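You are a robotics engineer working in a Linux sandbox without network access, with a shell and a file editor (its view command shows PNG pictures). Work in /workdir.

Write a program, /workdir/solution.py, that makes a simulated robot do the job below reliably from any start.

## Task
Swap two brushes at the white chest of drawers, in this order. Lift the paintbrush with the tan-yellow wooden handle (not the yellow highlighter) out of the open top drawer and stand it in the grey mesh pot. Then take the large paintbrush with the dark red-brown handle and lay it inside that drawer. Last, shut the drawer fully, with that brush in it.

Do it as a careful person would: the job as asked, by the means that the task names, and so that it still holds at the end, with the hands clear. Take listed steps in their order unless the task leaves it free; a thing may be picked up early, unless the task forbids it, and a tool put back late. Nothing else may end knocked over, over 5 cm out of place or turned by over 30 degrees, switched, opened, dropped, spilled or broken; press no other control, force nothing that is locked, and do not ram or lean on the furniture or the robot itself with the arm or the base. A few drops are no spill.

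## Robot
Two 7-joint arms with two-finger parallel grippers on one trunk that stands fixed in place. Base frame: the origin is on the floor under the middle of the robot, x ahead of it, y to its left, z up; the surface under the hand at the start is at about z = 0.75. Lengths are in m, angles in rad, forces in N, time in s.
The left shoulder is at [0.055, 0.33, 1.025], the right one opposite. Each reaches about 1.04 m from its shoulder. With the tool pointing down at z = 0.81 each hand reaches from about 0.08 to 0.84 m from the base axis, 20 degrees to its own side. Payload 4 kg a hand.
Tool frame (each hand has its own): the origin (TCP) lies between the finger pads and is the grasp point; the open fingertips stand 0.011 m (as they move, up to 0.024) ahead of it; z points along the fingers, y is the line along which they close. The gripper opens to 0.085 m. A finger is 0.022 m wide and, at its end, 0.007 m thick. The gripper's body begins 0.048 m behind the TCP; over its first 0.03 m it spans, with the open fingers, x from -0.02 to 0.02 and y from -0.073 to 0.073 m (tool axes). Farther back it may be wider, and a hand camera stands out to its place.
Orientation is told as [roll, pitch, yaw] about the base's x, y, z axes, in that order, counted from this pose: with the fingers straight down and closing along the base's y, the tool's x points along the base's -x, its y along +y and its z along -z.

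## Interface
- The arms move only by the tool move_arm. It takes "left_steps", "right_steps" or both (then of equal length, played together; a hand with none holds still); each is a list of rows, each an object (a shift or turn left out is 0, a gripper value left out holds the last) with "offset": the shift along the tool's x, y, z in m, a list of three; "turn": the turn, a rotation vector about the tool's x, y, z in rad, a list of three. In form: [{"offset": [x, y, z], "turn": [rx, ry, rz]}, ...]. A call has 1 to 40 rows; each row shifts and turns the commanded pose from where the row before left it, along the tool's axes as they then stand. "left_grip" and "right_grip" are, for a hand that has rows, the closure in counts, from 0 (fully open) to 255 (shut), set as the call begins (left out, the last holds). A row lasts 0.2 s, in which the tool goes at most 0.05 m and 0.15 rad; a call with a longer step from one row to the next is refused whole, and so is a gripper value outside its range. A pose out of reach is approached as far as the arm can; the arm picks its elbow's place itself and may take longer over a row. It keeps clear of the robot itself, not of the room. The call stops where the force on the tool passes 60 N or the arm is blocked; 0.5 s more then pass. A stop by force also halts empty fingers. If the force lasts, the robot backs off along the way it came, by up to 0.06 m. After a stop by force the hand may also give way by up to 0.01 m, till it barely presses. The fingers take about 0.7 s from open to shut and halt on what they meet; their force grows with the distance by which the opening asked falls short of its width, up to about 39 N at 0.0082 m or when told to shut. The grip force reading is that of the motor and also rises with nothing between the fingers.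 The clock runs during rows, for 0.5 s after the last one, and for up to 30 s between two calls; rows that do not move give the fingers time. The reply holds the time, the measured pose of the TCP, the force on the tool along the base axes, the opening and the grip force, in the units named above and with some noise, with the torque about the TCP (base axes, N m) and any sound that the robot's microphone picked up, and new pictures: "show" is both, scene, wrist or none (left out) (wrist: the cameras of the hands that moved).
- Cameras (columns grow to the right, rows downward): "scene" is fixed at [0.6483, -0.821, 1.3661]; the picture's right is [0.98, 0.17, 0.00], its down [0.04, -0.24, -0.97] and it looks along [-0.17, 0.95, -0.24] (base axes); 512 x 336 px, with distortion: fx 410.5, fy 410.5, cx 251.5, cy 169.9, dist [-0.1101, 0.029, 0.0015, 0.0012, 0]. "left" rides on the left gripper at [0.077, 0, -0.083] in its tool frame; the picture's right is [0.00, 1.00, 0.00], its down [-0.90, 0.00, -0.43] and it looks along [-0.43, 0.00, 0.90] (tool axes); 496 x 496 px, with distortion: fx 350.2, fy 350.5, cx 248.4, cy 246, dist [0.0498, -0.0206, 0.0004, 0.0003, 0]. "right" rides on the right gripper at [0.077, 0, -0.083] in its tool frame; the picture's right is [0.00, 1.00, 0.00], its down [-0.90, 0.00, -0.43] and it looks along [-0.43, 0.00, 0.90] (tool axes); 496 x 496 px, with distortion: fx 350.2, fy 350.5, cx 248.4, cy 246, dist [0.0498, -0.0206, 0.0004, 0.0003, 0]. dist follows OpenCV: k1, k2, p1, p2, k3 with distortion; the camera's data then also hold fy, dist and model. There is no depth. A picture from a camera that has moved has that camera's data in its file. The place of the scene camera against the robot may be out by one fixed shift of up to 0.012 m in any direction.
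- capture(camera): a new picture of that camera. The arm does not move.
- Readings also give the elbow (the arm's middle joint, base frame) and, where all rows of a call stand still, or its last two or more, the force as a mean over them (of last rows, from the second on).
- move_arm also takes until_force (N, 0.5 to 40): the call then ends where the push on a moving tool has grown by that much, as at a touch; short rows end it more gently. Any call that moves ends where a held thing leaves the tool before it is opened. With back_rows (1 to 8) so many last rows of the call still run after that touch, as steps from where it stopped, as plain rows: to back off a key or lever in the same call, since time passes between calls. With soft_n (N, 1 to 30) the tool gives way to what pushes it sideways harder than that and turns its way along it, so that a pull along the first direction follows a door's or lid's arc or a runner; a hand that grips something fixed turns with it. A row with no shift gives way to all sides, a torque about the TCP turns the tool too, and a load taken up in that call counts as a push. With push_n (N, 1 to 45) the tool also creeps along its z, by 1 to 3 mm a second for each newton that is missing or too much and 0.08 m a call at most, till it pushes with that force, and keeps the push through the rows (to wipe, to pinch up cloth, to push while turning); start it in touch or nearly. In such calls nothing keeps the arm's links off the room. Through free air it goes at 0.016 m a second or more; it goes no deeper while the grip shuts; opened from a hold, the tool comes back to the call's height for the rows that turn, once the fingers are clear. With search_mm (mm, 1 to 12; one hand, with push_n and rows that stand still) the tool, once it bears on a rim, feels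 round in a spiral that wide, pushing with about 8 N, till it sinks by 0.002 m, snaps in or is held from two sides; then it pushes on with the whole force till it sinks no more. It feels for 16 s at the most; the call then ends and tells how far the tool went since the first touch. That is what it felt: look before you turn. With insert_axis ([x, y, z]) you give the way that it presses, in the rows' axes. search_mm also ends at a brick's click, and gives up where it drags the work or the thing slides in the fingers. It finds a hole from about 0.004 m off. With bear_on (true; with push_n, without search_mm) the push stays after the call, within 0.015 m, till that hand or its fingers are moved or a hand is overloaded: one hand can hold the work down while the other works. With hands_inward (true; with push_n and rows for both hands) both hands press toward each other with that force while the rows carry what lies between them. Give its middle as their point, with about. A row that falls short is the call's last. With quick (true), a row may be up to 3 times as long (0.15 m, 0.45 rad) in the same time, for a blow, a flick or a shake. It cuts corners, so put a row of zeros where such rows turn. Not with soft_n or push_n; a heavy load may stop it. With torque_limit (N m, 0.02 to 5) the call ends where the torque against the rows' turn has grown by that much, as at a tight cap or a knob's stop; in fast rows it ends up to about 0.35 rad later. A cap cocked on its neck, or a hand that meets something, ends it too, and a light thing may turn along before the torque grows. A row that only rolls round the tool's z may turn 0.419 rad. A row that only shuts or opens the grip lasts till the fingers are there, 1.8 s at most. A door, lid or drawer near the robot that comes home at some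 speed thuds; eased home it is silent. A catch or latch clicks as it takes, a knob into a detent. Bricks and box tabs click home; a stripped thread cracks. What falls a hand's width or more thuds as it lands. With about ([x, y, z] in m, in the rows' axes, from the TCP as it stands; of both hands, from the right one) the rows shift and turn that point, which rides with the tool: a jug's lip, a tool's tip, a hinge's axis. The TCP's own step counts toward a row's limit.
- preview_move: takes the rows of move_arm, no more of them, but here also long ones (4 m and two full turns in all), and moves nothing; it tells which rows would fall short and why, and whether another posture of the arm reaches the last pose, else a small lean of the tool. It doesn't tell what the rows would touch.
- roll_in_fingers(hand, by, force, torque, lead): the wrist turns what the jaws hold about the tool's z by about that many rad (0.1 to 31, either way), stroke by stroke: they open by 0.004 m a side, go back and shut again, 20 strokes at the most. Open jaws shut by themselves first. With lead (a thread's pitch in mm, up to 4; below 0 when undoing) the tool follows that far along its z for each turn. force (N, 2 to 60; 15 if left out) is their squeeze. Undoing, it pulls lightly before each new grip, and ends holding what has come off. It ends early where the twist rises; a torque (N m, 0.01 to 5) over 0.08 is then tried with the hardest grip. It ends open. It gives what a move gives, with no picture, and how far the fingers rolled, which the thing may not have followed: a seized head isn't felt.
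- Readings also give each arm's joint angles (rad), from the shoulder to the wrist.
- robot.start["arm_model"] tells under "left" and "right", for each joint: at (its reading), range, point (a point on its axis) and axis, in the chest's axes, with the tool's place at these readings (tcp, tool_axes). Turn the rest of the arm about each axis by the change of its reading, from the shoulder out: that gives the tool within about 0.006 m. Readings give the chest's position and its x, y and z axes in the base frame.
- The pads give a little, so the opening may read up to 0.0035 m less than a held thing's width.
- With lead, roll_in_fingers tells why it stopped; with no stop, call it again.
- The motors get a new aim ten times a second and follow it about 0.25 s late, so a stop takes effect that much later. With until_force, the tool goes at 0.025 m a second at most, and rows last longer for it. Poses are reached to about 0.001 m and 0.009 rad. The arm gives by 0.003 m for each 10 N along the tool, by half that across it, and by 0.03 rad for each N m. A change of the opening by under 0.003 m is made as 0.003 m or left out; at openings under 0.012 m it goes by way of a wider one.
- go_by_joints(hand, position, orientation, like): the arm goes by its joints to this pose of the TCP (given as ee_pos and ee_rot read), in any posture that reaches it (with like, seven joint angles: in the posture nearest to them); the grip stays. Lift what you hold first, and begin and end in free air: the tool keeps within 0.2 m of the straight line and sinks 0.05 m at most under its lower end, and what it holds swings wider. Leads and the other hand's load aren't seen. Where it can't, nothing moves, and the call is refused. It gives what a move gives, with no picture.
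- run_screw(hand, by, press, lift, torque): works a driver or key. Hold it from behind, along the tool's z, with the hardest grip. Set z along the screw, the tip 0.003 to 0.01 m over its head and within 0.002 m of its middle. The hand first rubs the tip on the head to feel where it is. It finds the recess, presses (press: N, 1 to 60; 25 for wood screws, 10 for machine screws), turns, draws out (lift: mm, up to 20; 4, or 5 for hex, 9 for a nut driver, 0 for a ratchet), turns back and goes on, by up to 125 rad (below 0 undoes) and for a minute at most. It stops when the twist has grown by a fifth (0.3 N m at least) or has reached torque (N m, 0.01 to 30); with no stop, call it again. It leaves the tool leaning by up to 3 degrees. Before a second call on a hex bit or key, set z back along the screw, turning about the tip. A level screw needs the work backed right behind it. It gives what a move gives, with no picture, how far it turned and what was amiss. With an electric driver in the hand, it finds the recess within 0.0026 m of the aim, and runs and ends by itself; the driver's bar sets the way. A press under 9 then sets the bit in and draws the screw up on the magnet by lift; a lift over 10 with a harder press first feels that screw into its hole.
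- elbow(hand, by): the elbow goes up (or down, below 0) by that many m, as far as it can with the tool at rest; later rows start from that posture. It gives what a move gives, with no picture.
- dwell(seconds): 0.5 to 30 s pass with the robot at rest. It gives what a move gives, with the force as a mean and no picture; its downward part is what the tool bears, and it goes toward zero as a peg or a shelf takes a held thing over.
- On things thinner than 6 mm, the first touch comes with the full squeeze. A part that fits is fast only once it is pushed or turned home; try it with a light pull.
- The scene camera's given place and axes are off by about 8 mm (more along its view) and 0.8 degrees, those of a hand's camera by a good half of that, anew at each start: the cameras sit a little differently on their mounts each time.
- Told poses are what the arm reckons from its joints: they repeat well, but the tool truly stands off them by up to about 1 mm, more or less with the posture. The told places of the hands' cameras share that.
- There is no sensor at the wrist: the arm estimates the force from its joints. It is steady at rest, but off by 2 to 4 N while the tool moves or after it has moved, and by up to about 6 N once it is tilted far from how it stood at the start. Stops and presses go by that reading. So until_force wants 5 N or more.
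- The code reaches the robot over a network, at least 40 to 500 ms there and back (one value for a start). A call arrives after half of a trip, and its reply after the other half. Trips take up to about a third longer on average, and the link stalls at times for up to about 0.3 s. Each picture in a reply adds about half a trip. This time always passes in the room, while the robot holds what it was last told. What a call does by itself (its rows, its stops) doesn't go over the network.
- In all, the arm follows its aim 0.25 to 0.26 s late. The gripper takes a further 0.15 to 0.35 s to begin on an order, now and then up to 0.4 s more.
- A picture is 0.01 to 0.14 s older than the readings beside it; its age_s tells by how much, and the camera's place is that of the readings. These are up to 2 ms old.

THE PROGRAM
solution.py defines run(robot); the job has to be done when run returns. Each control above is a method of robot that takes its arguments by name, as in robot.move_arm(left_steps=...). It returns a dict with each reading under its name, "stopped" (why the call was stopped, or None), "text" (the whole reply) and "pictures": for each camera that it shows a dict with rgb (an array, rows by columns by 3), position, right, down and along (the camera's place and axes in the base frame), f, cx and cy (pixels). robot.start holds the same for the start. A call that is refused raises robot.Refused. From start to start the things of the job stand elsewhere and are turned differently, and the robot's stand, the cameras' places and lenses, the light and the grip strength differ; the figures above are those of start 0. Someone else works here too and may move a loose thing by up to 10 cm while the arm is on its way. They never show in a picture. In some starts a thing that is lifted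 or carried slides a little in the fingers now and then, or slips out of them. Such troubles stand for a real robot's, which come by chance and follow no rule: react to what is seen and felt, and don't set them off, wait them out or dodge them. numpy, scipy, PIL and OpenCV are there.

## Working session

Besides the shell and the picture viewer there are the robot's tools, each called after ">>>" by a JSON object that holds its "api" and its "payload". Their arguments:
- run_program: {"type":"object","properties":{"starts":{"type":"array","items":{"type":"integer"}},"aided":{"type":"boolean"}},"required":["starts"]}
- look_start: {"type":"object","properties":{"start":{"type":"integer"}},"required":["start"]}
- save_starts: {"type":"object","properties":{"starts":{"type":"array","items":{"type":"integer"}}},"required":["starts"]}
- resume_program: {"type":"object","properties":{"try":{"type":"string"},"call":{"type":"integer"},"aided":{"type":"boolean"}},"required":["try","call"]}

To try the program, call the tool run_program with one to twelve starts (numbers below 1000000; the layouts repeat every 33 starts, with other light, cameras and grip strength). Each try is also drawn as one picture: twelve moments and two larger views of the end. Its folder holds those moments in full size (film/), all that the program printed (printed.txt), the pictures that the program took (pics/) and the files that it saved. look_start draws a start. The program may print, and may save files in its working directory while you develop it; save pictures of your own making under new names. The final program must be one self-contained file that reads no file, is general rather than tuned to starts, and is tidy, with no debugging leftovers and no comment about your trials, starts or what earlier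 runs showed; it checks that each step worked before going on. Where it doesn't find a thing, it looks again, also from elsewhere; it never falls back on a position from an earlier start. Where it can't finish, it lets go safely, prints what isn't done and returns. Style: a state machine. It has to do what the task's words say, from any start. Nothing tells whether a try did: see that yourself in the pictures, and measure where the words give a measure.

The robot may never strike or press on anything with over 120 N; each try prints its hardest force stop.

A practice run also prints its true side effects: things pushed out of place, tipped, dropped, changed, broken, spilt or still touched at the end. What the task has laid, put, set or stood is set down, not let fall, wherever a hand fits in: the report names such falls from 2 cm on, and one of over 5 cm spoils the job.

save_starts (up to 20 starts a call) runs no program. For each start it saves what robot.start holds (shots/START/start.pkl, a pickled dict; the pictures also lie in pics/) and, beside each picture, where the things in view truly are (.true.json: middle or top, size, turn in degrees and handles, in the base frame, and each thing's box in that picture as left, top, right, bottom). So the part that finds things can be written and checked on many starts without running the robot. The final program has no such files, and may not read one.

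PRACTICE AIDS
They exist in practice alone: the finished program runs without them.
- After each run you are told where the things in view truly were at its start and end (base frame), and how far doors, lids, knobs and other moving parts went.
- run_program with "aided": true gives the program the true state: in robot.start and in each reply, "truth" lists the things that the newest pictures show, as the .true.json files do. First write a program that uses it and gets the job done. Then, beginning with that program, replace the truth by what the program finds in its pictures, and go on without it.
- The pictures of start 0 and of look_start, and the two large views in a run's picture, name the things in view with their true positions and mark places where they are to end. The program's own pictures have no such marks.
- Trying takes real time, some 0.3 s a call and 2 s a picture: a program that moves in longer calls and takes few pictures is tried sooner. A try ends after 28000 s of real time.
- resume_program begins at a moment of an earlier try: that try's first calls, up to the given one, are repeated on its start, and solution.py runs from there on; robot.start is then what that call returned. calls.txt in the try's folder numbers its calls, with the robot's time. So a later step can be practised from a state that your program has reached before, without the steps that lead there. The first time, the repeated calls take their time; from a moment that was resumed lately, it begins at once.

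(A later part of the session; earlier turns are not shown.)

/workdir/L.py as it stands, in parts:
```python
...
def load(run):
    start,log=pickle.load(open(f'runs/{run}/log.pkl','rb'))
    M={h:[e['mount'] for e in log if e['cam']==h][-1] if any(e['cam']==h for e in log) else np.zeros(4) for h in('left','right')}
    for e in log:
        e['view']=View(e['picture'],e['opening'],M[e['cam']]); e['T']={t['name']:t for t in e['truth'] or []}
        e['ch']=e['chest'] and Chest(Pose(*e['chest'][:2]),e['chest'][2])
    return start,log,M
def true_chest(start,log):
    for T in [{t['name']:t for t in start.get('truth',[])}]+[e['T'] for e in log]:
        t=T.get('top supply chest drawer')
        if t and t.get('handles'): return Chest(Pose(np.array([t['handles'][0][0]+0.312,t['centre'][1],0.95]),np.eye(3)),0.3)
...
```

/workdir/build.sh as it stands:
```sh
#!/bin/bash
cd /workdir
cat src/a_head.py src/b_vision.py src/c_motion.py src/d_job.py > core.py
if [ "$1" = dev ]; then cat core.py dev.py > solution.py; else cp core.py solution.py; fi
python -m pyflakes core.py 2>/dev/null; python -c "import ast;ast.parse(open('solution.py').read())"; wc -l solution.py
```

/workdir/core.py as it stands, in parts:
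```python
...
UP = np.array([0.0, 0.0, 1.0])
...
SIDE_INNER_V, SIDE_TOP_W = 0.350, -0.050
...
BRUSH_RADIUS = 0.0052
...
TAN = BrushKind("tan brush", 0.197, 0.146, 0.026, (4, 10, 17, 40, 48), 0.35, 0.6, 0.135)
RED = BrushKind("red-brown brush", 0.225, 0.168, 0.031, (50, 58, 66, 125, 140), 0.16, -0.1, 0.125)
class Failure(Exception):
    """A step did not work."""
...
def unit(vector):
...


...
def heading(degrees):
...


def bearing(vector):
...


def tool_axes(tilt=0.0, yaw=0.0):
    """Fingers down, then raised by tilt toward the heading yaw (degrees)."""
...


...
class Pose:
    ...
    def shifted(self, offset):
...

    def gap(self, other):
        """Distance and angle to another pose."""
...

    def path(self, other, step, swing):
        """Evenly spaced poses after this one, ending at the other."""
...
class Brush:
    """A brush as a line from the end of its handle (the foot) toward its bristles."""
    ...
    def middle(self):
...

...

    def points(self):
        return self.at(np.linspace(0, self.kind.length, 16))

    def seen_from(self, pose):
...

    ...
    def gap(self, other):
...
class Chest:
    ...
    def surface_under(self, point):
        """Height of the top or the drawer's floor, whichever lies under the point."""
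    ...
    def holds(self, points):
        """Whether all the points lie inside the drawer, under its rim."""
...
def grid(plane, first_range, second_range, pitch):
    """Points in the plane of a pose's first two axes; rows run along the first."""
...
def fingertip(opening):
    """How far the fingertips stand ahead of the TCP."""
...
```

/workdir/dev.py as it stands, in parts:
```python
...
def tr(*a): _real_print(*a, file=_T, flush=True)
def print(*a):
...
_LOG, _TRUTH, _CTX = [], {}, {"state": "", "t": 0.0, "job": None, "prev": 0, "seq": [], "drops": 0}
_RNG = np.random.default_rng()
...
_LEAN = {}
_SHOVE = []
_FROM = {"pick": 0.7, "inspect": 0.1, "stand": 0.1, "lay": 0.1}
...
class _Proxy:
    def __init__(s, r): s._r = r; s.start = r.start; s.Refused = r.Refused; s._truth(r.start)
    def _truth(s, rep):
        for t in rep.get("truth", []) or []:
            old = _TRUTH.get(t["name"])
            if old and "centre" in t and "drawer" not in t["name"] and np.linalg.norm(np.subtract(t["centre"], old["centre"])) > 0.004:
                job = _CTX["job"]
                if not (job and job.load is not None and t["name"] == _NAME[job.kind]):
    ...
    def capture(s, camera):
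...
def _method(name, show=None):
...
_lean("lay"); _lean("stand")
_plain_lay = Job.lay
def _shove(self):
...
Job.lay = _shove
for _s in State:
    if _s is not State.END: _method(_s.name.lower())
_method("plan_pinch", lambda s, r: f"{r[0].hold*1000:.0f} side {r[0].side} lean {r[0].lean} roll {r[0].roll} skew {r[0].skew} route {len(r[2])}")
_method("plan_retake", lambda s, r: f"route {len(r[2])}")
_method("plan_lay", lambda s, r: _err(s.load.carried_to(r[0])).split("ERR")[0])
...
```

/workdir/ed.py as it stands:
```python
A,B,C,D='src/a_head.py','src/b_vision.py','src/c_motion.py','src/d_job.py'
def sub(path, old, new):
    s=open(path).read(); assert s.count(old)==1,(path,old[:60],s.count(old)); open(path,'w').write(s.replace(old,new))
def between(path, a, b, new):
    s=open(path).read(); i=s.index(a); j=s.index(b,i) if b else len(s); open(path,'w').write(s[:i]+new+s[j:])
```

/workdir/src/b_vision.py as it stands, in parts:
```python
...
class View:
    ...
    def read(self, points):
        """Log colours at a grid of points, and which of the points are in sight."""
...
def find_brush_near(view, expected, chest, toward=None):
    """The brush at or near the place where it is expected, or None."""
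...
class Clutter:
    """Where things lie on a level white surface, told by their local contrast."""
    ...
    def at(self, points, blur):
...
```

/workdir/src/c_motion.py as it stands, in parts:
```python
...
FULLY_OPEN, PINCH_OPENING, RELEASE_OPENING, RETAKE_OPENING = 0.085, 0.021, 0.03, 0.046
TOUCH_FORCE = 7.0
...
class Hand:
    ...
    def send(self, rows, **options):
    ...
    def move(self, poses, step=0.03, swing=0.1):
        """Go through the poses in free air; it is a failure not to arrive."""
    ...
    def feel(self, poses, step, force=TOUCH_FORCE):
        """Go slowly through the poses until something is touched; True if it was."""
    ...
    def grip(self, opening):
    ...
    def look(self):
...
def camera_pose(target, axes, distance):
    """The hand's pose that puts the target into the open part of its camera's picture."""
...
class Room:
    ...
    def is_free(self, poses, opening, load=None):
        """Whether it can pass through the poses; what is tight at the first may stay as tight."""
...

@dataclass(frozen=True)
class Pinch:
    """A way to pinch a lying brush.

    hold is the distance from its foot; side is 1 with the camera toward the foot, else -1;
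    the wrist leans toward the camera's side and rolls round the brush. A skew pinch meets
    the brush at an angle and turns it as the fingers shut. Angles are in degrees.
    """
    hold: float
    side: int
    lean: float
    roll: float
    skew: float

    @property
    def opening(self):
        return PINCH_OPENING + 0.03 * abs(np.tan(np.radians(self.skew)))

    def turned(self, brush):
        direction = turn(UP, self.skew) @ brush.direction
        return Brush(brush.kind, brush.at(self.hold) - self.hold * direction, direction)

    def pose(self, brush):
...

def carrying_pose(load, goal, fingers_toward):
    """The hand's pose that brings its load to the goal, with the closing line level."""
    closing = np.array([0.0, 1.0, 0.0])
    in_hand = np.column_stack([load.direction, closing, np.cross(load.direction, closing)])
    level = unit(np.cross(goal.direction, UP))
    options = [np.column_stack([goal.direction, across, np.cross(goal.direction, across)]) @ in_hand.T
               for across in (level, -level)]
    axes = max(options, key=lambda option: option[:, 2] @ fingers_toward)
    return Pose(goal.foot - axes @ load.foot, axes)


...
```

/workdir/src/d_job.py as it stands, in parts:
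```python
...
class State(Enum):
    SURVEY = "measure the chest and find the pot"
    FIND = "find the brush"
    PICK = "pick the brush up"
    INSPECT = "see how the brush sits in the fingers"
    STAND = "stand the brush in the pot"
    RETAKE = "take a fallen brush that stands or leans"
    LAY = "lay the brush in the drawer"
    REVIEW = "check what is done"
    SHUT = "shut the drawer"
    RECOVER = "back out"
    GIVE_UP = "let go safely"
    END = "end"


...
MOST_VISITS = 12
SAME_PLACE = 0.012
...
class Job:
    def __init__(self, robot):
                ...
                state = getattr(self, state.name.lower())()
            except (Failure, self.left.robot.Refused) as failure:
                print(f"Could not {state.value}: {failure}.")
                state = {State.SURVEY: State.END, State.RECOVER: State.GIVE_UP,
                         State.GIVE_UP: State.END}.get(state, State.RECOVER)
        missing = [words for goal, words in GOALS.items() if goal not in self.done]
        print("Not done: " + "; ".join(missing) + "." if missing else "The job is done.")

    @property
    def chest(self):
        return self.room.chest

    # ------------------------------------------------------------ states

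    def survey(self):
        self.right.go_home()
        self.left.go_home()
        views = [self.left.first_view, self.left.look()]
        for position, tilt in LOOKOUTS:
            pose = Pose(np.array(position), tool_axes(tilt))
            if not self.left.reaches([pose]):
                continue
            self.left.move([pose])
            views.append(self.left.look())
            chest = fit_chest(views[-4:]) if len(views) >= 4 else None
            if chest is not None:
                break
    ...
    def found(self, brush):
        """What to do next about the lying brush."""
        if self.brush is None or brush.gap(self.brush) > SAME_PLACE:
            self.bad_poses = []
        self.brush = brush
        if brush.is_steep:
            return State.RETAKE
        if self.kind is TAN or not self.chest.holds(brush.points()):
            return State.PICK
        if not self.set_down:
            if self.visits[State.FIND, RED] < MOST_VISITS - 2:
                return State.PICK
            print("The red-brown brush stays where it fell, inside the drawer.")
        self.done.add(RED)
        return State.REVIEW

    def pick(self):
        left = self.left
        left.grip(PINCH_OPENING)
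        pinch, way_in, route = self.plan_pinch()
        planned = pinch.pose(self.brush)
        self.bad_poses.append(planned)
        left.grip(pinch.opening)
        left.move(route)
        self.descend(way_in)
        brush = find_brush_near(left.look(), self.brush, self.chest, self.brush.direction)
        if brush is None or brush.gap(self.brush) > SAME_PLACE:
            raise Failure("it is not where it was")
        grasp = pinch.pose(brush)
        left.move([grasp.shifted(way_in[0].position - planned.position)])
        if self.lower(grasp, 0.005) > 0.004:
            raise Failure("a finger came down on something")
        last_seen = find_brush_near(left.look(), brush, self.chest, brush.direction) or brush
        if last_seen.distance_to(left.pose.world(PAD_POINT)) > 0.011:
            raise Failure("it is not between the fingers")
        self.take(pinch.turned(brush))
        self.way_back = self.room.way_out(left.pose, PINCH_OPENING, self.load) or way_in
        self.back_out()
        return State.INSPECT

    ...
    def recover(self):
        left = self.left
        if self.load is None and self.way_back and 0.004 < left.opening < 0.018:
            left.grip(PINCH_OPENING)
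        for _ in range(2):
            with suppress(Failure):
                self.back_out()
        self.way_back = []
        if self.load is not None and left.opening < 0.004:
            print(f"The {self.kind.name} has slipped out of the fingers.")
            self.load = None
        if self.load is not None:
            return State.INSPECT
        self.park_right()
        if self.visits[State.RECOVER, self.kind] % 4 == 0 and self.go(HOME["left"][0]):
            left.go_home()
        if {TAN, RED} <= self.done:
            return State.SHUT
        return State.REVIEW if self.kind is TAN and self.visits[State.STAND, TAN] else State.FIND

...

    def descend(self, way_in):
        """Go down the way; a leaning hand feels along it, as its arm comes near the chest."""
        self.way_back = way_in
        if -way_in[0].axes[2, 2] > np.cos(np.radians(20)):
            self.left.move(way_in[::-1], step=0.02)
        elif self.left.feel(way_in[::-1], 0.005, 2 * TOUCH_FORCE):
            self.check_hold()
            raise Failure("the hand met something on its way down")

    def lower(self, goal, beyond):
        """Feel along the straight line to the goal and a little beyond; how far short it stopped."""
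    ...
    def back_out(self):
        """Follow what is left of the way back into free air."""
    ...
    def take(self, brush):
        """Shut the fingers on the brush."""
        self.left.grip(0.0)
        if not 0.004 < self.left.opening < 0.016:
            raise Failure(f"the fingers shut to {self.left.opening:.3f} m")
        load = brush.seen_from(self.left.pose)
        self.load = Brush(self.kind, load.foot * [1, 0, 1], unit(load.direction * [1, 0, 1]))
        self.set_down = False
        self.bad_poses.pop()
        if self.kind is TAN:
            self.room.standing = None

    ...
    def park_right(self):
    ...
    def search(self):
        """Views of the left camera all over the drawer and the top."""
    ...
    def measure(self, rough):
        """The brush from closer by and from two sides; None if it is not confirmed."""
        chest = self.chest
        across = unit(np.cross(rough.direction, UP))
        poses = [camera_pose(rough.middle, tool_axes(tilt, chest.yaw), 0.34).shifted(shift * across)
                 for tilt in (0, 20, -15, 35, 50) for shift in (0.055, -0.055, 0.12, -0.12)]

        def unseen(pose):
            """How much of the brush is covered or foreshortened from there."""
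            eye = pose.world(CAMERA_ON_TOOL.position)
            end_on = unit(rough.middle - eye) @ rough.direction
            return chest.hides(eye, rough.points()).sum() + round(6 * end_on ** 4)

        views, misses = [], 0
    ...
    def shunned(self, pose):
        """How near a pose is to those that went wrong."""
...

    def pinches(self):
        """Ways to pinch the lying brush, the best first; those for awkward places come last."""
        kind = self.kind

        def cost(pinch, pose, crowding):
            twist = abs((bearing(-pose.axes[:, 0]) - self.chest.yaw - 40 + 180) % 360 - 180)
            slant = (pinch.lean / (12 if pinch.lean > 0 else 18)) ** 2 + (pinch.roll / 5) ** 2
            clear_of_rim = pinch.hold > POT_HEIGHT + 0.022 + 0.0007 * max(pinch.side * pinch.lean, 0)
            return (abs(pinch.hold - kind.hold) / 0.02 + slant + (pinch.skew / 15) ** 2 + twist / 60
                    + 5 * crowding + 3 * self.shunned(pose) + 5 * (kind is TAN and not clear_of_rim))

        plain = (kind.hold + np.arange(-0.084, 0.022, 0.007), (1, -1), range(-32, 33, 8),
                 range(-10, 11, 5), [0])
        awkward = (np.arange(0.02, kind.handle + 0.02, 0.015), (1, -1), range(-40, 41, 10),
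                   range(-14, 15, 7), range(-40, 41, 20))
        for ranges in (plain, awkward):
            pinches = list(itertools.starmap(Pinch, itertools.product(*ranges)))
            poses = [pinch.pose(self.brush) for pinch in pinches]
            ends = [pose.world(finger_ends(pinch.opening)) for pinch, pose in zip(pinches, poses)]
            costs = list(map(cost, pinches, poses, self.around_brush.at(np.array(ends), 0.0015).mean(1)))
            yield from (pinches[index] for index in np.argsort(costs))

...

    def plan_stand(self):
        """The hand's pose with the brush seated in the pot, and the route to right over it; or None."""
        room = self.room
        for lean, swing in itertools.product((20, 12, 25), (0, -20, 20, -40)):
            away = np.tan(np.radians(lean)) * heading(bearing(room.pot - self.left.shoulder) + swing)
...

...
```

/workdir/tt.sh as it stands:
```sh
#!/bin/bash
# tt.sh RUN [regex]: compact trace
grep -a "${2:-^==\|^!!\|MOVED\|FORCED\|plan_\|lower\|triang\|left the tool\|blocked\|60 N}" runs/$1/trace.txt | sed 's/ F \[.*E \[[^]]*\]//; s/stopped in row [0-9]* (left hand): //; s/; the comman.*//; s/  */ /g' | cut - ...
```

View /workdir/v/a.png

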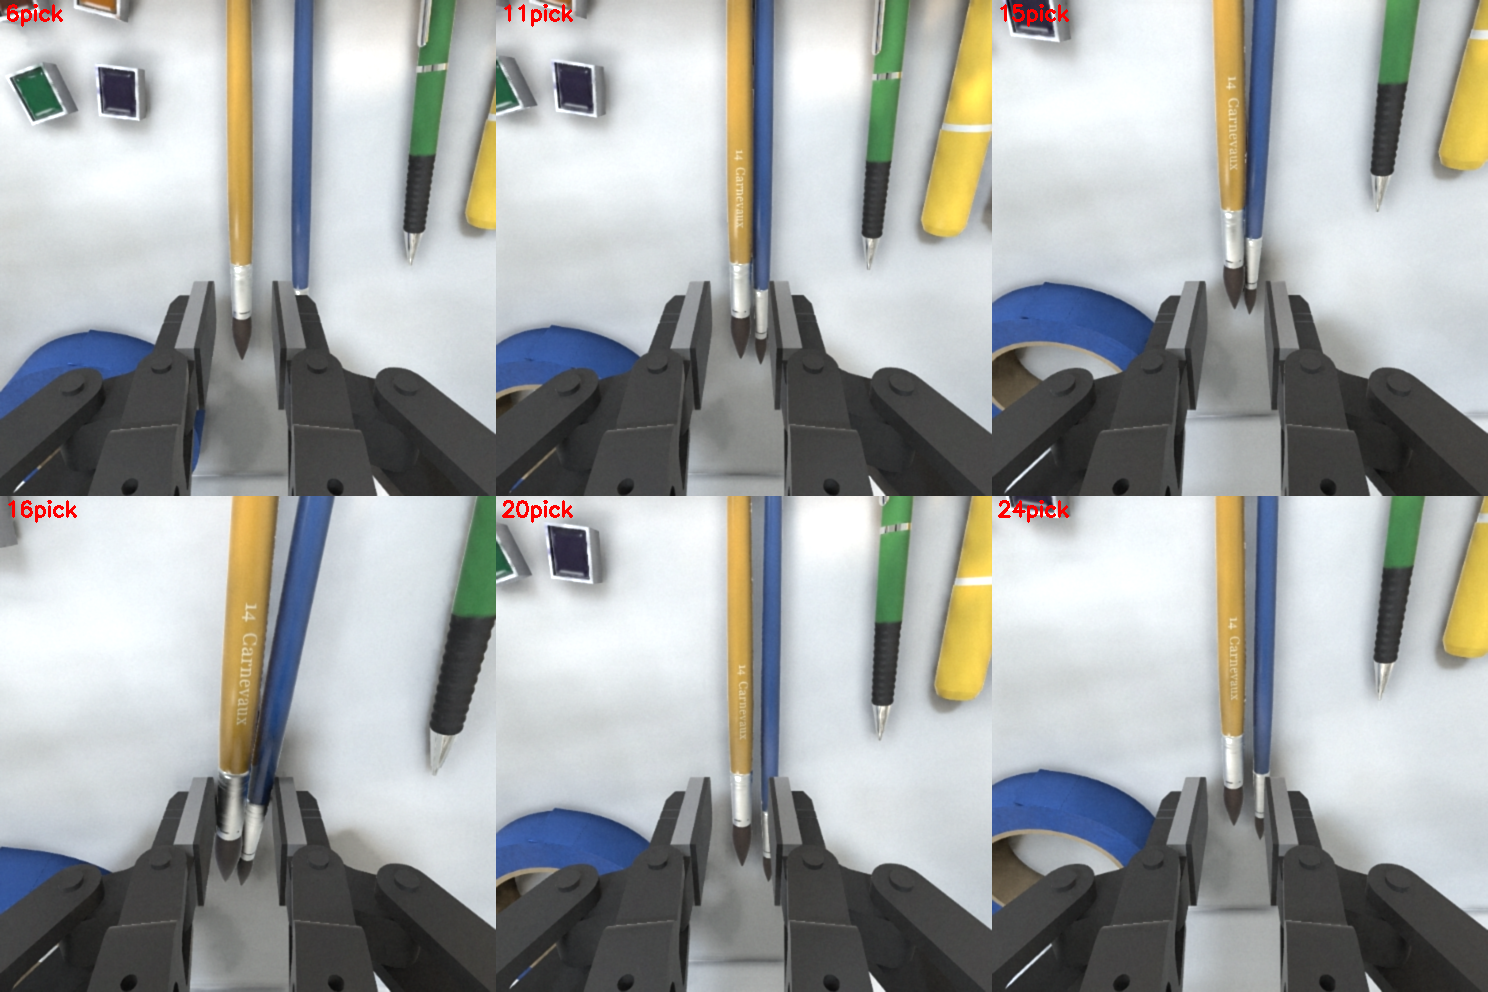

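```bash
cd /workdir && cat runs/01[3-8]_*/trace.txt | grep -a "left_grip=255" | grep -ao "op 0.0[0-9]*" | sort | uniq -c | awk '{printf "%s:%s ", $3, $1}'; echo; grep -ac "came down on something" runs/01[0-8]_*/trace.txt | grep -v ":0"; grep -a "fingers shut to" runs/01[0-8]_*/trace.txt | cut -c1-120; ./tt.sh 018_start105 | sed -n 3,22p; grep -n "" runs/018_start103/calls.txt | sed -n '36,50p' | cut -c1-140
```

```text
0.0000:48 0.0092:2 0.0100:1 0.0101:3 0.0103:3 0.0104:5 0.0105:2 0.0106:6 0.0107:11 0.0108:58 0.0109:42 0.0111:4 0.0112:11 0.0113:2 0.0180:1 
runs/013_start39/trace.txt:1
runs/018_start103/trace.txt:10
runs/018_start111/trace.txt:1
runs/018_start103/trace.txt:!! Could not pick the brush up: the fingers shut to 0.018 m.
== find tan brush t=39
 triangulate mid [505.7 234. 774.5] dir -1.3/0.6
== pick tan brush t=54
 plan_pinch 135 side 1 lean 0 roll 0 skew 0 route 1 cpu 0.3
!! Could not pick the brush up: it is not where it was.
== recover tan brush t=62
== find tan brush t=67
 triangulate mid [533.1 222.3 774. ] dir -1.6/0.6
== pick tan brush t=76
 plan_pinch 135 side 1 lean 8 roll 0 skew 0 route 1 cpu 0.3
 lower short 0.3 cpu 0.0
== inspect tan brush t=97
== stand tan brush t=102
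 plan_stand None cpu 0.0
!! The brush cannot be stood in the pot as it is held.
== lay tan brush t=102
 plan_lay mid [485.1 30.5 776.7] dir -44.2/-0.0 cpu 0.5
 lower short 0.1 cpu 0.0
== find tan brush t=129
 triangulate mid [485.8 31.3 773.6] dir -43.2/0.7
36:36 72.5 s move_arm
37:37 76.5 s move_arm
38:38 78.3 s move_arm
39:39 78.6 s preview_move
40:40 80.5 s move_arm
41:41 80.8 s capture
42:42 81.3 s preview_move
43:43 83.3 s move_arm
44:44 83.6 s capture
45:45 84.1 s preview_move
46:46 85.7 s move_arm
47:47 85.9 s capture
48:48 88.0 s move_arm
49:49 88.6 s preview_move
50:50 89.9 s move_arm
```

```bash
cd /workdir && python - <<'E'
import json,glob
d={}
for f in glob.glob('shots/0/**/*.true.json',recursive=True)+glob.glob('shots/2/**/*.true.json',recursive=True):
    j=json.load(open(f)); L=j if isinstance(j,list) else j.get('things',j)
    for t in L: d[t['name']]=t
import pickle
start,log=pickle.load(open('runs/017_start35/log.pkl','rb'))
for e in log[:6]:
    for t in e['truth'] or []: d[t['name']]=t
for n,t in d.items():
    c=t.get('centre') or t.get('top')
    if c and 0.3<c[0]<0.95 and -0.15<c[1]<0.65: print(n,c,t.get('size'),t.get('yaw'))
print([k for k in start])
E
```

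```text
mop paintbrush [0.51, 0.234, 0.775] [0.197, 0.012, 0.011] -2.0
brush pot [0.765, 0.15, 0.999] [0.08, 0.08, 0.098] -90.0
large round paintbrush [0.675, 0.048, 0.955] [0.225, 0.011, 0.011] -90.0
top supply chest drawer inside [0.539, 0.25, 0.769] [0.687, 0.354] -90.0
top supply chest drawer [0.478, 0.25, 0.81] None None
spare rose paint pan [0.71, 0.27, 0.955] [0.015, 0.018, 0.01] -72.0
spare sap green paint pan [0.71, 0.31, 0.955] [0.015, 0.018, 0.01] -82.0
spare lemon yellow paint pan [0.71, 0.35, 0.955] [0.015, 0.018, 0.01] -92.0
spare cerulean paint pan [0.71, 0.39, 0.955] [0.015, 0.018, 0.01] -102.0
spare yellow ochre paint pan [0.442, 0.19, 0.774] [0.015, 0.018, 0.01] -104.0
pen [0.483, 0.306, 0.774] [0.142, 0.012, 0.01] 4.0
spare violet paint pan [0.475, 0.19, 0.774] [0.015, 0.018, 0.01] -98.0
old round paintbrush [0.51, 0.26, 0.773] [0.207, 0.009, 0.009] 1.0
highlighter [0.471, 0.338, 0.778] [0.122, 0.017, 0.017] 1.0
spare ultramarine paint pan [0.409, 0.19, 0.774] [0.015, 0.018, 0.01] -110.0
spare burnt sienna paint pan [0.442, 0.16, 0.774] [0.015, 0.018, 0.01] -81.0
spare viridian paint pan [0.475, 0.16, 0.774] [0.015, 0.018, 0.01] -75.0
spare masking tape [0.649, 0.15, 0.782] [0.112, 0.112, 0.025] -90.0
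spare scarlet paint pan [0.409, 0.16, 0.774] [0.015, 0.018, 0.01] -87.0
marker pen [0.459, 0.37, 0.778] [0.135, 0.02, 0.018] -2.0
['stopped', 'text', 't', 'left_ee_pos', 'left_ee_rot', 'left_force', 'left_moment', 'left_opening', 'left_finger_force', 'left_joint angles', 'left_elbow', 'right_ee_pos', 'right_ee_rot', 'right_force', 'right_moment', 'right_opening', 'right_finger_force', 'right_joint angles', 'right_elbow', 'chest position', 'chest axes', 'truth', 'pictures', 'arm_model']
```

```bash
cd /workdir && grep -a "find_held\|find_pot\|plan_stand\|^==" runs/018_start105/trace.txt | sed -n 8,26p | cut -c1-150; echo; ./tt.sh 018_start107 '^==\|^!! Could\|plan_\|triang\|find_held' | cut -c1-110 | sed -n 3,48p
```

```text
      find_pot None
== pick tan brush t=76
== inspect tan brush t=97
      find_held_brush hold 130.0 z 21.5 rot 28.4 mid [ 482.6  220.3 1028.3] dir -9.3/-28.4
== stand tan brush t=102
      plan_stand None cpu 0.0
== lay tan brush t=102
== find tan brush t=129
      find_pot None
== pick tan brush t=140
== inspect tan brush t=162
      find_held_brush hold 140.9 z 19.5 rot -1.4 mid [ 481.2   44.5 1009. ] dir -44.1/1.5
== stand tan brush t=166
      plan_stand route 1 cpu 0.0
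      find_held_brush hold 137.8 z 16.6 rot -0.7 mid [ 765.5  147.6 1175.9] dir -15.4/69.1
      find_pot [762.5 147.4 949.8]
      plan_stand route 1 cpu 0.0
      find_held_brush hold 137.8 z 17.1 rot -0.6 mid [ 777.8  143.5 1172.4] dir -14.7/69.8
      find_pot [762.5 148.  949.8]

 triangulate mid [507.6 233.9 773.6] dir -2.1/1.4
== pick tan brush t=52
 plan_pinch 135 side 1 lean 0 roll 0 skew 0 route 1 cpu 0.3
!! Could not pick the brush up: the held thing left the tool
== recover tan brush t=68
== find tan brush t=71
 triangulate mid [500.7 231.2 773.8] dir -1.9/1.2
== pick tan brush t=78
 plan_pinch 135 side 1 lean 0 roll 0 skew 0 route 1 cpu 0.2
!! Could not pick the brush up: the held thing left the tool
== recover tan brush t=95
== find tan brush t=98
 triangulate mid [499.9 233.7 774. ] dir -1.9/1.1
== pick tan brush t=106
 plan_pinch 135 side 1 lean 0 roll 0 skew 0 route 1 cpu 0.2
!! Could not pick the brush up: the held thing left the tool
== recover tan brush t=125
== find tan brush t=126
 triangulate mid [389.2 238.2 848.2] dir 176.5/66.1
== retake tan brush t=138
 plan_retake route 1 cpu 0.3
!! Could not take a fallen brush that stands or leans: the hand met something.
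== recover tan brush t=147
== find tan brush t=153
 triangulate mid [389.3 238. 847.4] dir 176.6/66.1
== retake tan brush t=166
 plan_retake route 1 cpu 0.7
== stand tan brush t=181
 plan_stand None cpu 0.0
== lay tan brush t=181
 plan_lay mid [518.4 26.3 786.7] dir 120.2/9.2 cpu 0.7
!! Could not lay the brush in the drawer: the fingers are empty.
== recover tan brush t=191
== review tan brush t=194
== find tan brush t=203
 triangulate mid [500.5 29.8 773.5] dir 120.3/0.8
== pick tan brush t=211
 plan_pinch 135 side 1 lean 0 roll 0 skew 0 route 1 cpu 0.2
== inspect tan brush t=233
 find_held_brush hold 137.4 z 13.9 rot -1.0 mid [ 489.6 66.7 1014.9] dir 135.2/1.0
== stand tan brush t=237
 plan_stand route 1 cpu 0.0
 find_held_brush hold 135.8 z 17.0 rot -0.9 mid [ 781.4 145.8 1172.8] dir -14.2/69.8
 plan_stand route 1 cpu 0.0
== review tan brush t=263
== find red-brown brush t=272
```

```bash
cd /workdir && cat > t8.py <<'E'
import re,sys
src=open('L.py').read(); exec(src[:src.index('def true_chest')])
import os
rows=[]
for run in sorted(os.listdir('runs')):
    if not re.match(r'01[3-8]_',run) or not os.path.exists(f'runs/{run}/log.pkl'): continue
    start,log,M=load(run); pics=[]; cur=None
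    for line in open(f'runs/{run}/trace.txt',errors='ignore'):
        m=re.match(r'\s+pic (\d+)',line)
        if m: pics.append(int(m[1]))
        m=re.search(r'triangulate mid \[([^]]*)\] dir (\S+)/(\S+)',line)
        if m:
            e=log[pics[-2]]; kind=TAN if e['kind'].startswith('tan') else RED
            mid=np.array(m[1].split(),float)/1000; d=heading(float(m[2])); b=Brush(kind,mid-kind.length/2*d,d)
            cur=(e,b) if abs(float(m[3]))<15 and mid[2]<0.85 else None
        if cur and ('lower short' in line):
            e,b=cur; cur=None; v=e['view']; ch=e['ch']; floor=ch.surface_under(b.middle)
            C=Clutter(v,grid(Pose(np.append(b.middle[:2],floor),np.eye(3)),(-.15,.15),(-.15,.15),.001),partial(ch.hides,v.camera.position))
            across=np.cross(UP,b.direction); offs=np.array([-16,-13,-10,10,13,16])/1000
            P=b.at(np.linspace(0.07,0.14,8))[:,None]+offs[:,None]*across
            c=C.at(P,0.0015); h=c.max(1)
            rows.append((np.median(h),h.min(),run,float(line.split('short')[1].split()[0])))
rows.sort(reverse=True)
print(len(rows))
for r in rows[:28]: print('%.2f %.2f %s short %.1f'%r)
print([r for r in rows[28:] if r[3]>4])
E
python t8.py
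```

```text
103
1.00 1.00 018_start103 short 0.1
1.00 1.00 018_start103 short 8.5
1.00 1.00 018_start103 short 8.5
1.00 1.00 018_start103 short 6.0
1.00 1.00 018_start103 short 8.1
1.00 1.00 018_start103 short 9.2
1.00 0.94 017_start37 short 2.1
1.00 1.00 018_start103 short 8.4
1.00 1.00 018_start103 short 8.3
1.00 1.00 018_start103 short 7.8
1.00 1.00 018_start103 short 9.4
1.00 1.00 018_start103 short 8.6
1.00 0.89 017_start37 short 2.0
0.68 0.58 014_start50 short -3.5
0.67 0.61 016_start69 short 0.4
0.57 0.21 014_start48 short 0.3
0.57 0.12 016_start68 short 0.1
0.50 0.44 014_start46 short 0.3
0.48 0.27 018_start101 short -1.0
0.47 0.08 013_start38 short 0.1
0.41 0.13 014_start44 short 0.3
0.38 0.24 017_start35 short 0.4
0.34 0.19 014_start44 short 0.4
0.32 0.26 018_start107 short 0.3
0.32 0.14 016_start68 short 0.1
0.31 0.25 016_start52 short -0.2
0.31 0.14 014_start44 short 0.4
0.30 0.04 014_start50 short -0.2
[(np.float64(0.18823715761185705), np.float64(0.05912905767468203), '013_start39', 10.1), (np.float64(0.13064577498795876), np.float64(0.0606947799925853), '018_start111', 9.5)]
```

```bash
cd /workdir && python - <<'E'
from ed import *
sub(D,'''    PICK = "pick the brush up"
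''','''    ROLL = "roll the brush away from its neighbour"
    PICK = "pick the brush up"
''')
sub(D,'''        if self.kind is TAN or not self.chest.holds(brush.points()):
            return State.PICK
        if not self.set_down:
            if self.visits[State.FIND, RED] < MOST_VISITS - 2:
                return State.PICK
            print("The red-brown brush stays where it fell, inside the drawer.")
        self.done.add(RED)
        return State.REVIEW

    def pick(self):
''','''        if not self.chest.holds(brush.points()):
            return State.PICK
        if self.kind is RED and (self.set_down or self.visits[State.FIND, RED] >= MOST_VISITS - 2):
            if not self.set_down:
                print("The red-brown brush stays where it fell, inside the drawer.")
            self.done.add(RED)
            return State.REVIEW
        beside = self.around_brush.at(brush.flanks((-0.016, -0.013, -0.01, 0.01, 0.013, 0.016)), 0.0015)
        hemmed_in = np.median(beside.max(1)) > 0.85
        return State.ROLL if len(self.bad_poses) % 3 == (0 if hemmed_in else 2) else State.PICK

    def roll(self):
        left = self.left
        left.grip(0.0)
        roll, way_in, way_out, route = self.plan_roll()
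        self.approach(roll, way_in, route, 0.003)
        pressed = left.pose.shifted(-0.0015 * UP)
        left.feel([pressed, pressed.shifted(roll.stroke)], 0.003, 2 * TOUCH_FORCE)
        self.way_back = way_out
        self.back_out()
        return State.FIND

    def pick(self):
''')
between(D,'''        planned = pinch.pose(self.brush)
''','''        last_seen = find_brush_near''','''        left.grip(pinch.opening)
        brush = self.approach(pinch, way_in, route, 0.004)
''')
sub(D,'''    def descend(self, way_in):
''','''    def approach(self, contact, way_in, route, tolerance):
        """Bring the fingers down as a Pinch or a Roll asks, after a last look; the brush as seen then."""
        left, planned = self.left, contact.pose(self.brush)
        self.bad_poses.append(planned)
        left.move(route)
        self.descend(way_in)
        brush = find_brush_near(left.look(), self.brush, self.chest, self.brush.direction)
        if brush is None or brush.gap(self.brush) > SAME_PLACE:
            raise Failure("it is not where it was")
        goal = contact.pose(brush)
        left.move([goal.shifted(way_in[0].position - planned.position)])
        if self.lower(goal, 0.005) > tolerance:
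            raise Failure("a finger came down on something")
        return brush

    def descend(self, way_in):
''')
sub(D,'''        self.left.grip(0.0)
        if not 0.004 < self.left.opening < 0.016:
            raise Failure(f"the fingers shut to {self.left.opening:.3f} m")
        load = brush.seen_from(self.left.pose)
''','''        left, opening = self.left, self.left.opening
        left.grip(0.0)
        width = left.opening
        if not 0.004 < width < 0.0135:
            left.grip(max(opening, width + 0.004))
            raise Failure(f"the fingers shut to {width:.3f} m, which is not one brush's width")
        load = brush.seen_from(left.pose)
''')
sub(D,'''        if self.load is None and self.way_back and 0.004 < left.opening < 0.018:
            left.grip(PINCH_OPENING)
''','')
sub(D,'''    def plan_stand(self):
''','''    def plan_roll(self):
        """The roll toward the brush's freer side, the ways into and out of it, and the route there."""
        brush, room = self.brush, self.room
        options = []
        for shift, way, side in itertools.product((-0.02, -0.04, 0.0, -0.06), (1, -1), (1, -1)):
            roll = Roll(self.kind.hold + shift, way * brush.across, side)
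            start = roll.pose(brush)
            ahead = self.around_brush.at(brush.flanks(way * np.arange(0.01, 0.031, 0.004)), 0.0015)
            behind = self.around_brush.at(brush.at(roll.hold) - 0.012 * roll.toward[None], 0.004)
            cost = (10 * ahead.mean() + behind.sum() + abs(shift + 0.02) / 0.04
                    + self.twist(start) / 60 + 2 * self.shunned(start))
            options.append((cost, roll, start))
        for _, roll, start in sorted(options, key=lambda option: option[0]):
            end = start.shifted(roll.stroke)
            way_in, way_out = room.way_out(start, 0.0), room.way_out(end, 0.0)
            if way_in and way_out and room.is_free([start, end], 0.0):
                route = self.route(way_in[-1], way_in[::-1] + [start, end] + way_out)
                if route:
                    return roll, way_in, way_out, route
        self.bad_poses.append(options[0][2])
        raise Failure("the hand has no room over it")

    def plan_stand(self):
''')
sub(D,'''    def pinches(self):
''','''    def twist(self, pose):
        """Degrees by which the wrist is turned from the middle of its range."""
        return abs((bearing(-pose.axes[:, 0]) - self.chest.yaw - 40 + 180) % 360 - 180)

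    def pinches(self):
''')
sub(D,'''            twist = abs((bearing(-pose.axes[:, 0]) - self.chest.yaw - 40 + 180) % 360 - 180)
''','')
sub(D,'''(pinch.skew / 15) ** 2 + twist / 60
                    + 5 * crowding + 3 * self.shunned(pose) + 5 * (kind is TAN and not clear_of_rim))''','''(pinch.skew / 15) ** 2
                    + self.twist(pose) / 60 + 5 * crowding + 3 * self.shunned(pose)
                    + 5 * (kind is TAN and not clear_of_rim))''')
sub(C,'''def carrying_pose(''','''@dataclass(frozen=True)
class Roll:
    """A way to roll a lying brush sideways under the ends of the shut fingers.

    hold is the distance from its foot; side is 1 with the camera trailing, else -1.
    The brush goes half as far as the fingers.
    """
    hold: float
    toward: np.ndarray
    side: int

    @property
    def stroke(self):
        return 0.032 * self.toward

    def pose(self, brush):
        """The hand's pose at the start, with the brush under the fingertips' leading part."""
        tips = brush.at(self.hold) - 0.007 * self.toward + BRUSH_RADIUS * UP
        return Pose(tips + fingertip(0.0) * UP, tool_axes(0.0, bearing(self.side * self.toward)))


def carrying_pose(''')
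sub(A,'''    def points(self):
        return self.at(np.linspace(0, self.kind.length, 16))
''','''    @property
    def across(self):
        return unit(np.cross(UP, self.direction))

    def points(self):
        return self.at(np.linspace(0, self.kind.length, 16))

    def flanks(self, offsets):
        """Points at these level offsets beside the thick part of the handle, a row for each place."""
        return self.at(np.linspace(0.07, 0.14, 8))[:, None] + np.outer(offsets, self.across)
''')
sub(D,'''        across = unit(np.cross(rough.direction, UP))
        poses = [camera_pose(rough.middle, tool_axes(tilt, chest.yaw), 0.34).shifted(shift * across)
                 for tilt in (0, 20, -15, 35, 50) for shift in (0.055, -0.055, 0.12, -0.12)]''','''        poses = [camera_pose(rough.middle + shift * rough.across, tool_axes(tilt, chest.yaw), 0.34)
                 for tilt in (0, 20, -15, 35, 50) for shift in (-0.055, 0.055, -0.12, 0.12)]''')
import pickle,numpy as np
start,log=pickle.load(open('runs/018_start103/log.pkl','rb'))
import json
am=json.loads(json.dumps(start['arm_model'],default=lambda o:np.asarray(o).tolist()))
sub('dev.py','''    def __init__(s, r): s._r = r; s.start = r.start; s.Refused = r.Refused; s._truth(r.start)
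''','''    def __init__(s, r):
        s._r = r; s.start = dict(r.start); s.Refused = r.Refused; s._truth(r.start)
        if "arm_model" not in s.start or len(s.start.get("pictures", {})) < 2:
            s.start["arm_model"] = %r
            s.start["pictures"] = {h: r.capture(camera=h)["pictures"][h] for h in ("left", "right")}
''' % am)
sub('dev.py','''_method("plan_retake"''','''_method("plan_roll", lambda s, r: f"{r[0].hold*1000:.0f} toward {bearing(r[0].toward):.0f} side {r[0].side} route {len(r[3])}")
_method("plan_retake"''')
E
./build.sh dev; sed -n '/def pick/,/def inspect/p' src/d_job.py
```

```text
1770 solution.py
    def pick(self):
        left = self.left
        left.grip(PINCH_OPENING)
        pinch, way_in, route = self.plan_pinch()
        left.grip(pinch.opening)
        brush = self.approach(pinch, way_in, route, 0.004)
        last_seen = find_brush_near(left.look(), brush, self.chest, brush.direction) or brush
        if last_seen.distance_to(left.pose.world(PAD_POINT)) > 0.011:
            raise Failure("it is not between the fingers")
        self.take(pinch.turned(brush))
        self.way_back = self.room.way_out(left.pose, PINCH_OPENING, self.load) or way_in
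        self.back_out()
        return State.INSPECT

    def inspect(self):
```

>>> {"api": "resume_program", "payload": {"try": "018_start103", "call": 41, "aided": true}}

```text
start 103: the program ran to its end; ended at 346 s after 148 calls; force stops 0; side effects: none; picture: runs/019_start103/film.png
truly, at the start (base frame, m): mop paintbrush middle [0.51, 0.184, 0.775], turned -2.0 degrees; brush pot middle [0.765, 0.1, 0.999], turned -90.0 degrees; large round paintbrush middle [0.675, -0.002, 0.955], turned -90.0 degrees; top supply chest drawer inside top [0.539, 0.2, 0.769], turned -90.0 degrees; top supply chest drawer middle [0.478, 0.2, 0.81], slid to 0.3 (shut 0.0, open 0.343)
truly, at the end (base frame, m): mop paintbrush middle [0.787, 0.096, 1.038], turned -19.0 degrees; brush pot middle [0.765, 0.1, 0.999], turned -90.0 degrees; top supply chest drawer middle [0.778, 0.2, 0.81], slid to -0.0 (shut 0.0, open 0.343); spare rose paint pan middle [0.71, 0.22, 0.955], turned -72.0 degrees; spare sap green paint pan middle [0.71, 0.26, 0.955], turned -82.0 degrees; spare lemon yellow paint pan middle [0.71, 0.3, 0.955], turned -92.0 degrees; spare cerulean paint pan middle [0.71, 0.34, 0.955], turned -102.0 degrees
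truly, parts that move: top supply chest drawer slides from 0 (shut) to 343 (open) mm: 300 at the start, -0 to 300 on the way, -0 at the end
The job is done.
surv find roll find pick insp stan revi find pick insp lay find revi shut | t=346 previews 33 pics 28
```

```bash
cd /workdir && sed -n '/== roll/,/== inspect/p' runs/019_start103/trace.txt | sed 's/ J \[.*E \[[^]]*\]//; s/stopped in row [0-9]* (left hand): //; s/; the comman.*//; s/  */ /g' | grep -av "find_pot\|measure_mount" | cut -c1-150 | head -48; python - <<'E'
import pickle,cv2,numpy as np
start,log=pickle.load(open('/workdir/runs/019_start103/log.pkl','rb'))
print([e['tag'] for e in log][:14])
ims=[cv2.resize(e['picture']['rgb'][:,:,::-1],(400,400)) for e in log if e['tag'].endswith('roll') or e['tag'].endswith('pick')][:3]
cv2.imwrite('/workdir/v/a.png',np.hstack(ims))
E
```

```text
== roll tan brush t=128
 131 l 1r left_grip=255 -> [ 497.6 259.9 1019.4] [ 0. -0. 1.] op 0.0000 F [ 2.2 0.3 -0.6] 
 plan_roll 115 toward -90 side -1 route 1 cpu 0.1
 135 l 16r -> [ 524.6 211.9 1021.3] [ 0. -0. 90.] op 0.0000 F [ 2.6 2. -1.7] 
 138 l 11r -> [525.2 209.4 849.3] [-0. 0. 90.] op 0.0000 F [ 1.1 0.2 -2.1] 
 pic 6roll left
 find_brush_near mid [504.2 203.7 774.4] dir 0.7/-0.0 ERR [-5.8 2.7 -0.6] true 0.0/170
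 140 l 1r -> [520.8 211.1 848.6] [-0. 0. 90.] op 0.0000 F [ 1.8 0.9 -1.5] 
 142 l 9r until_force=7.0 -> [520.6 210.6 816.8] [ 0. -0. 90.] op 0.0000 F [ 2.6 0.1 -0.7] 
 146 l 12r until_force=7.0 -> [520.7 211. 804.4] [ 0. -0. 90.] op 0.0000 F [ 2.1 0.7 -0.5] the force on the tool changed by as muc 
 lower short -0.0 cpu 0.0
 149 l 12r until_force=14.0 -> [520.5 179.5 804.4] [ 0. -0. 90.] op 0.0000 F [1.9 0.9 2.8] 
 153 l 17r -> [ 524.1 178.9 1018.4] [-0. 0. 90.] op 0.0000 F [ 2.1 -0.6 -1.5] 
== find tan brush t=153
 155 l 1r left_grip=0 -> [ 524.1 179. 1017.9] [-0. 0. 90.] op 0.0848 F [ 2. -0.5 -1.8] 
 159 l 16r -> [ 497.5 148.9 1172.5] [0. 8. 1.] op 0.0848 F [ 1.2 0.9 -2.4] 
 MOVED mop paintbrush [0.51, 0.201, 0.775] -> [0.509, 0.188, 0.775] -3.0 36
 pic 7find left
 162 l 6r -> [ 496.3 137.1 1020.8] [ 0. -0. 1.] op 0.0848 F [0.9 1.2 0.2] 
 pic 8find left
 find_brush_near mid [507.9 191. 774.4] dir -2.0/0.0 ERR [-1.1 3. -0.6] true -3.0/36
 164 l 4r -> [ 500.1 247.3 1018.9] [-0. 0. 0.] op 0.0848 F [ 1.2 0.7 -1.3] 
 pic 9find left
 find_brush_near mid [508.2 190.8 774.4] dir -2.5/-0.0 ERR [-0.8 2.8 -0.6] true -3.0/36
 find_brush_near mid [507.9 191. 774.4] dir -2.0/0.0 ERR [-1.1 3. -0.6] true -3.0/36
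 find_brush_near mid [508.2 190.8 774.4] dir -2.5/-0.0 ERR [-0.8 2.8 -0.6] true -3.0/36
 find_brush_near mid [507.5 190.9 774.9] dir -2.3/1.6 ERR [-1.5 2.9 -0.1] true -3.0/36
 find_brush_near mid [507.9 190.9 774.9] dir -2.3/1.6 ERR [-1.1 2.9 -0.1] true -3.0/36
 triangulate mid [507.7 190.9 774.9] dir -2.3/1.6 ERR [-1.3 2.9 -0.1] true -3.0/36
== pick tan brush t=164
 167 l 1r left_grip=192 -> [ 500.3 247.4 1019. ] [-0. 0. 0.] op 0.0208 F [ 1.7 0.6 -1.7] 
 plan_pinch 135 side 1 lean 0 roll 0 skew 0 route 1 cpu 0.2
 170 l 3r -> [ 543.9 190. 1021.4] [-0. 0. -2.] op 0.0208 F [ 1.3 -0.1 -1. ] 
 173 l 12r -> [544.4 190. 837.2] [-0. 0. -3.] op 0.0208 F [ 2.8 0. -0.4] 
 pic 10pick left
 find_brush_near mid [507.7 189.1 774.4] dir -2.2/0.0 ERR [-1.3 1.1 -0.6] true -3.0/36
 174 l 1r -> [544.2 187.6 838.5] [ 0. -0. -2.] op 0.0208 F [ 2.7 0.1 -2.5] 
 177 l 9r until_force=7.0 -> [544.1 187.2 805.6] [-0. -0. -2.] op 0.0208 F [ 1.5 0.6 -1.3] 
 180 l 12r until_force=7.0 -> [543.9 187. 793.4] [ 0. 0. -2.] op 0.0208 F [ 2.2 0.7 -0.4] the force on the tool changed by as muc 
 lower short 0.2 cpu 0.0
 pic 11pick left
 find_brush_near mid [510.7 188.7 774.4] dir -2.2/-0.0 ERR [ 1.7 0.7 -0.6] true -3.0/36
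 183 l 1r left_grip=255 -> [544.2 187.1 793.6] [ 0. 0. -2.] op 0.0107 F [2.3 1.5 0.6] 
 187 l 19r -> [ 525.3 187.1 1019.3] [-0. 0. -2.] op 0.0107 F [ 1. 1.7 -1.6] 
== inspect tan brush t=187
['0surv', '1surv', '2surv', '3find', '4find', '5find', '6roll', '7find', '8find', '9find', '10pick', '11pick', '12insp', '13stan']
```

View /workdir/v/a.png

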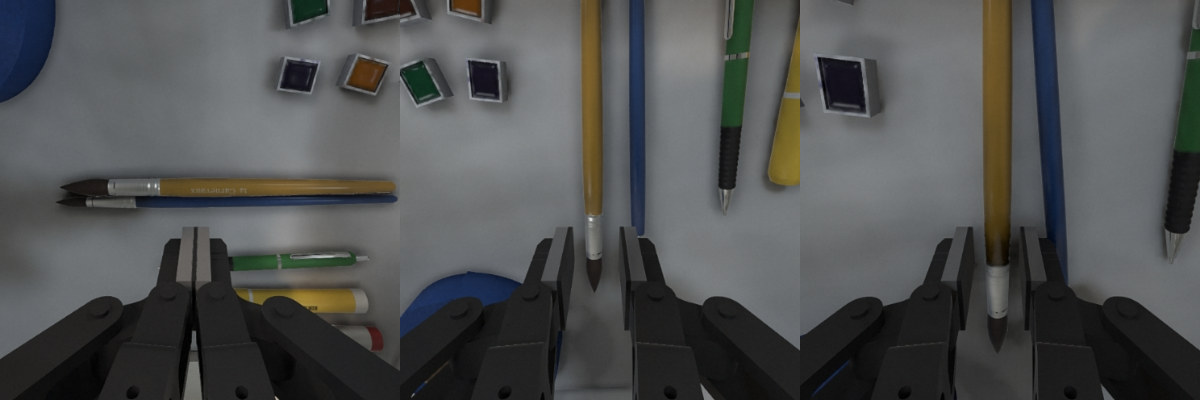

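```bash
cd /workdir && python - <<'E'
from ed import *
between('dev.py','_plain_lay = Job.lay','for _s in State:','''def _place(name, kind):
    f = getattr(Job, name)
    def g(self):
        todo = _PLACE.get(kind.name[:3])
        if self.kind is not kind or not todo or (kind is TAN and name == "lay"): return f(self)
        where = todo.pop(int(_RNG.integers(len(todo)))); ch, left = self.chest, self.left; self.park_right()
        d, sk, v = _RNG.uniform(0.014, 0.04), _RNG.uniform(-8, 8), _RNG.uniform(-0.22, -0.16)
        old, pen = _TRUTH.get("old round paintbrush"), _TRUTH.get("pen")
        mid, yaw = {"front": (ch.at(ch.inner_u + d + 0.004, v, -0.012), 90 + sk / 2), "side": (ch.at(-0.135, -SIDE_INNER_V + d + 0.004, -0.03), sk / 2),
                    "left": (ch.at(-0.135, SIDE_INNER_V - d - 0.004, -0.03), sk / 2), "edge": (ch.at(-d - 0.004, v + 0.05, 0.02), 90 + sk / 2),
                    "blue": (np.array(old["centre"]) + [_RNG.uniform(-0.03, 0.02), -0.0125, 0.013], 1 + sk / 8),
                    "blue2": (np.array(old["centre"]) + [_RNG.uniform(-0.03, 0.02), 0.0125, 0.013], 1 + sk / 8),
                    "cross": (np.array(old["centre"]) + [_RNG.uniform(-0.04, -0.01), 0.0, 0.022], _RNG.uniform(8, 30) * _RNG.choice([-1, 1])),
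                    "pen": (np.array(pen["centre"]) + [_RNG.uniform(0, 0.02), -0.014, 0.016], 4 + sk / 8)}[where]
        dirs = [heading(ch.yaw + yaw), -heading(ch.yaw + yaw)]
        for dv in dirs if mid[2] < 0.85 else dirs[::int(_RNG.choice([1, -1]))]:
            pose = carrying_pose(self.load, Brush(kind, mid - kind.length / 2 * dv, dv), -UP)
            way = [pose] if mid[2] > 0.85 else self.room.way_out(pose, PINCH_OPENING, self.load)
            route = way and self.route(way[-1], way[::-1] + [pose])
            if route:
                left.move(route); self.descend(way); left.move([pose], step=0.01); left.grip(PINCH_OPENING); left.send([{}] * 3)
                self.load = None; self.back_out(); tr("   FORCED PLACE", where, "d %.0f" % (d * 1000)); _CTX["seq"].append("<" + where + ">")
                self.visits.clear(); self.brush = None
                return State.FIND
        tr("   FORCED PLACE impossible", where)
        return g(self)
    setattr(Job, name, g)
_place("lay", RED); _place("stand", TAN)
''')
sub('dev.py','_SHOVE = []','_PLACE = {"tan": list(_RNG.choice(["blue", "blue2", "cross", "pen"], 2, replace=False)), "red": list(_RNG.choice(["front", "side", "edge"], 2, replace=False))}')
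E
./build.sh dev
```

```text
1763 solution.py
```

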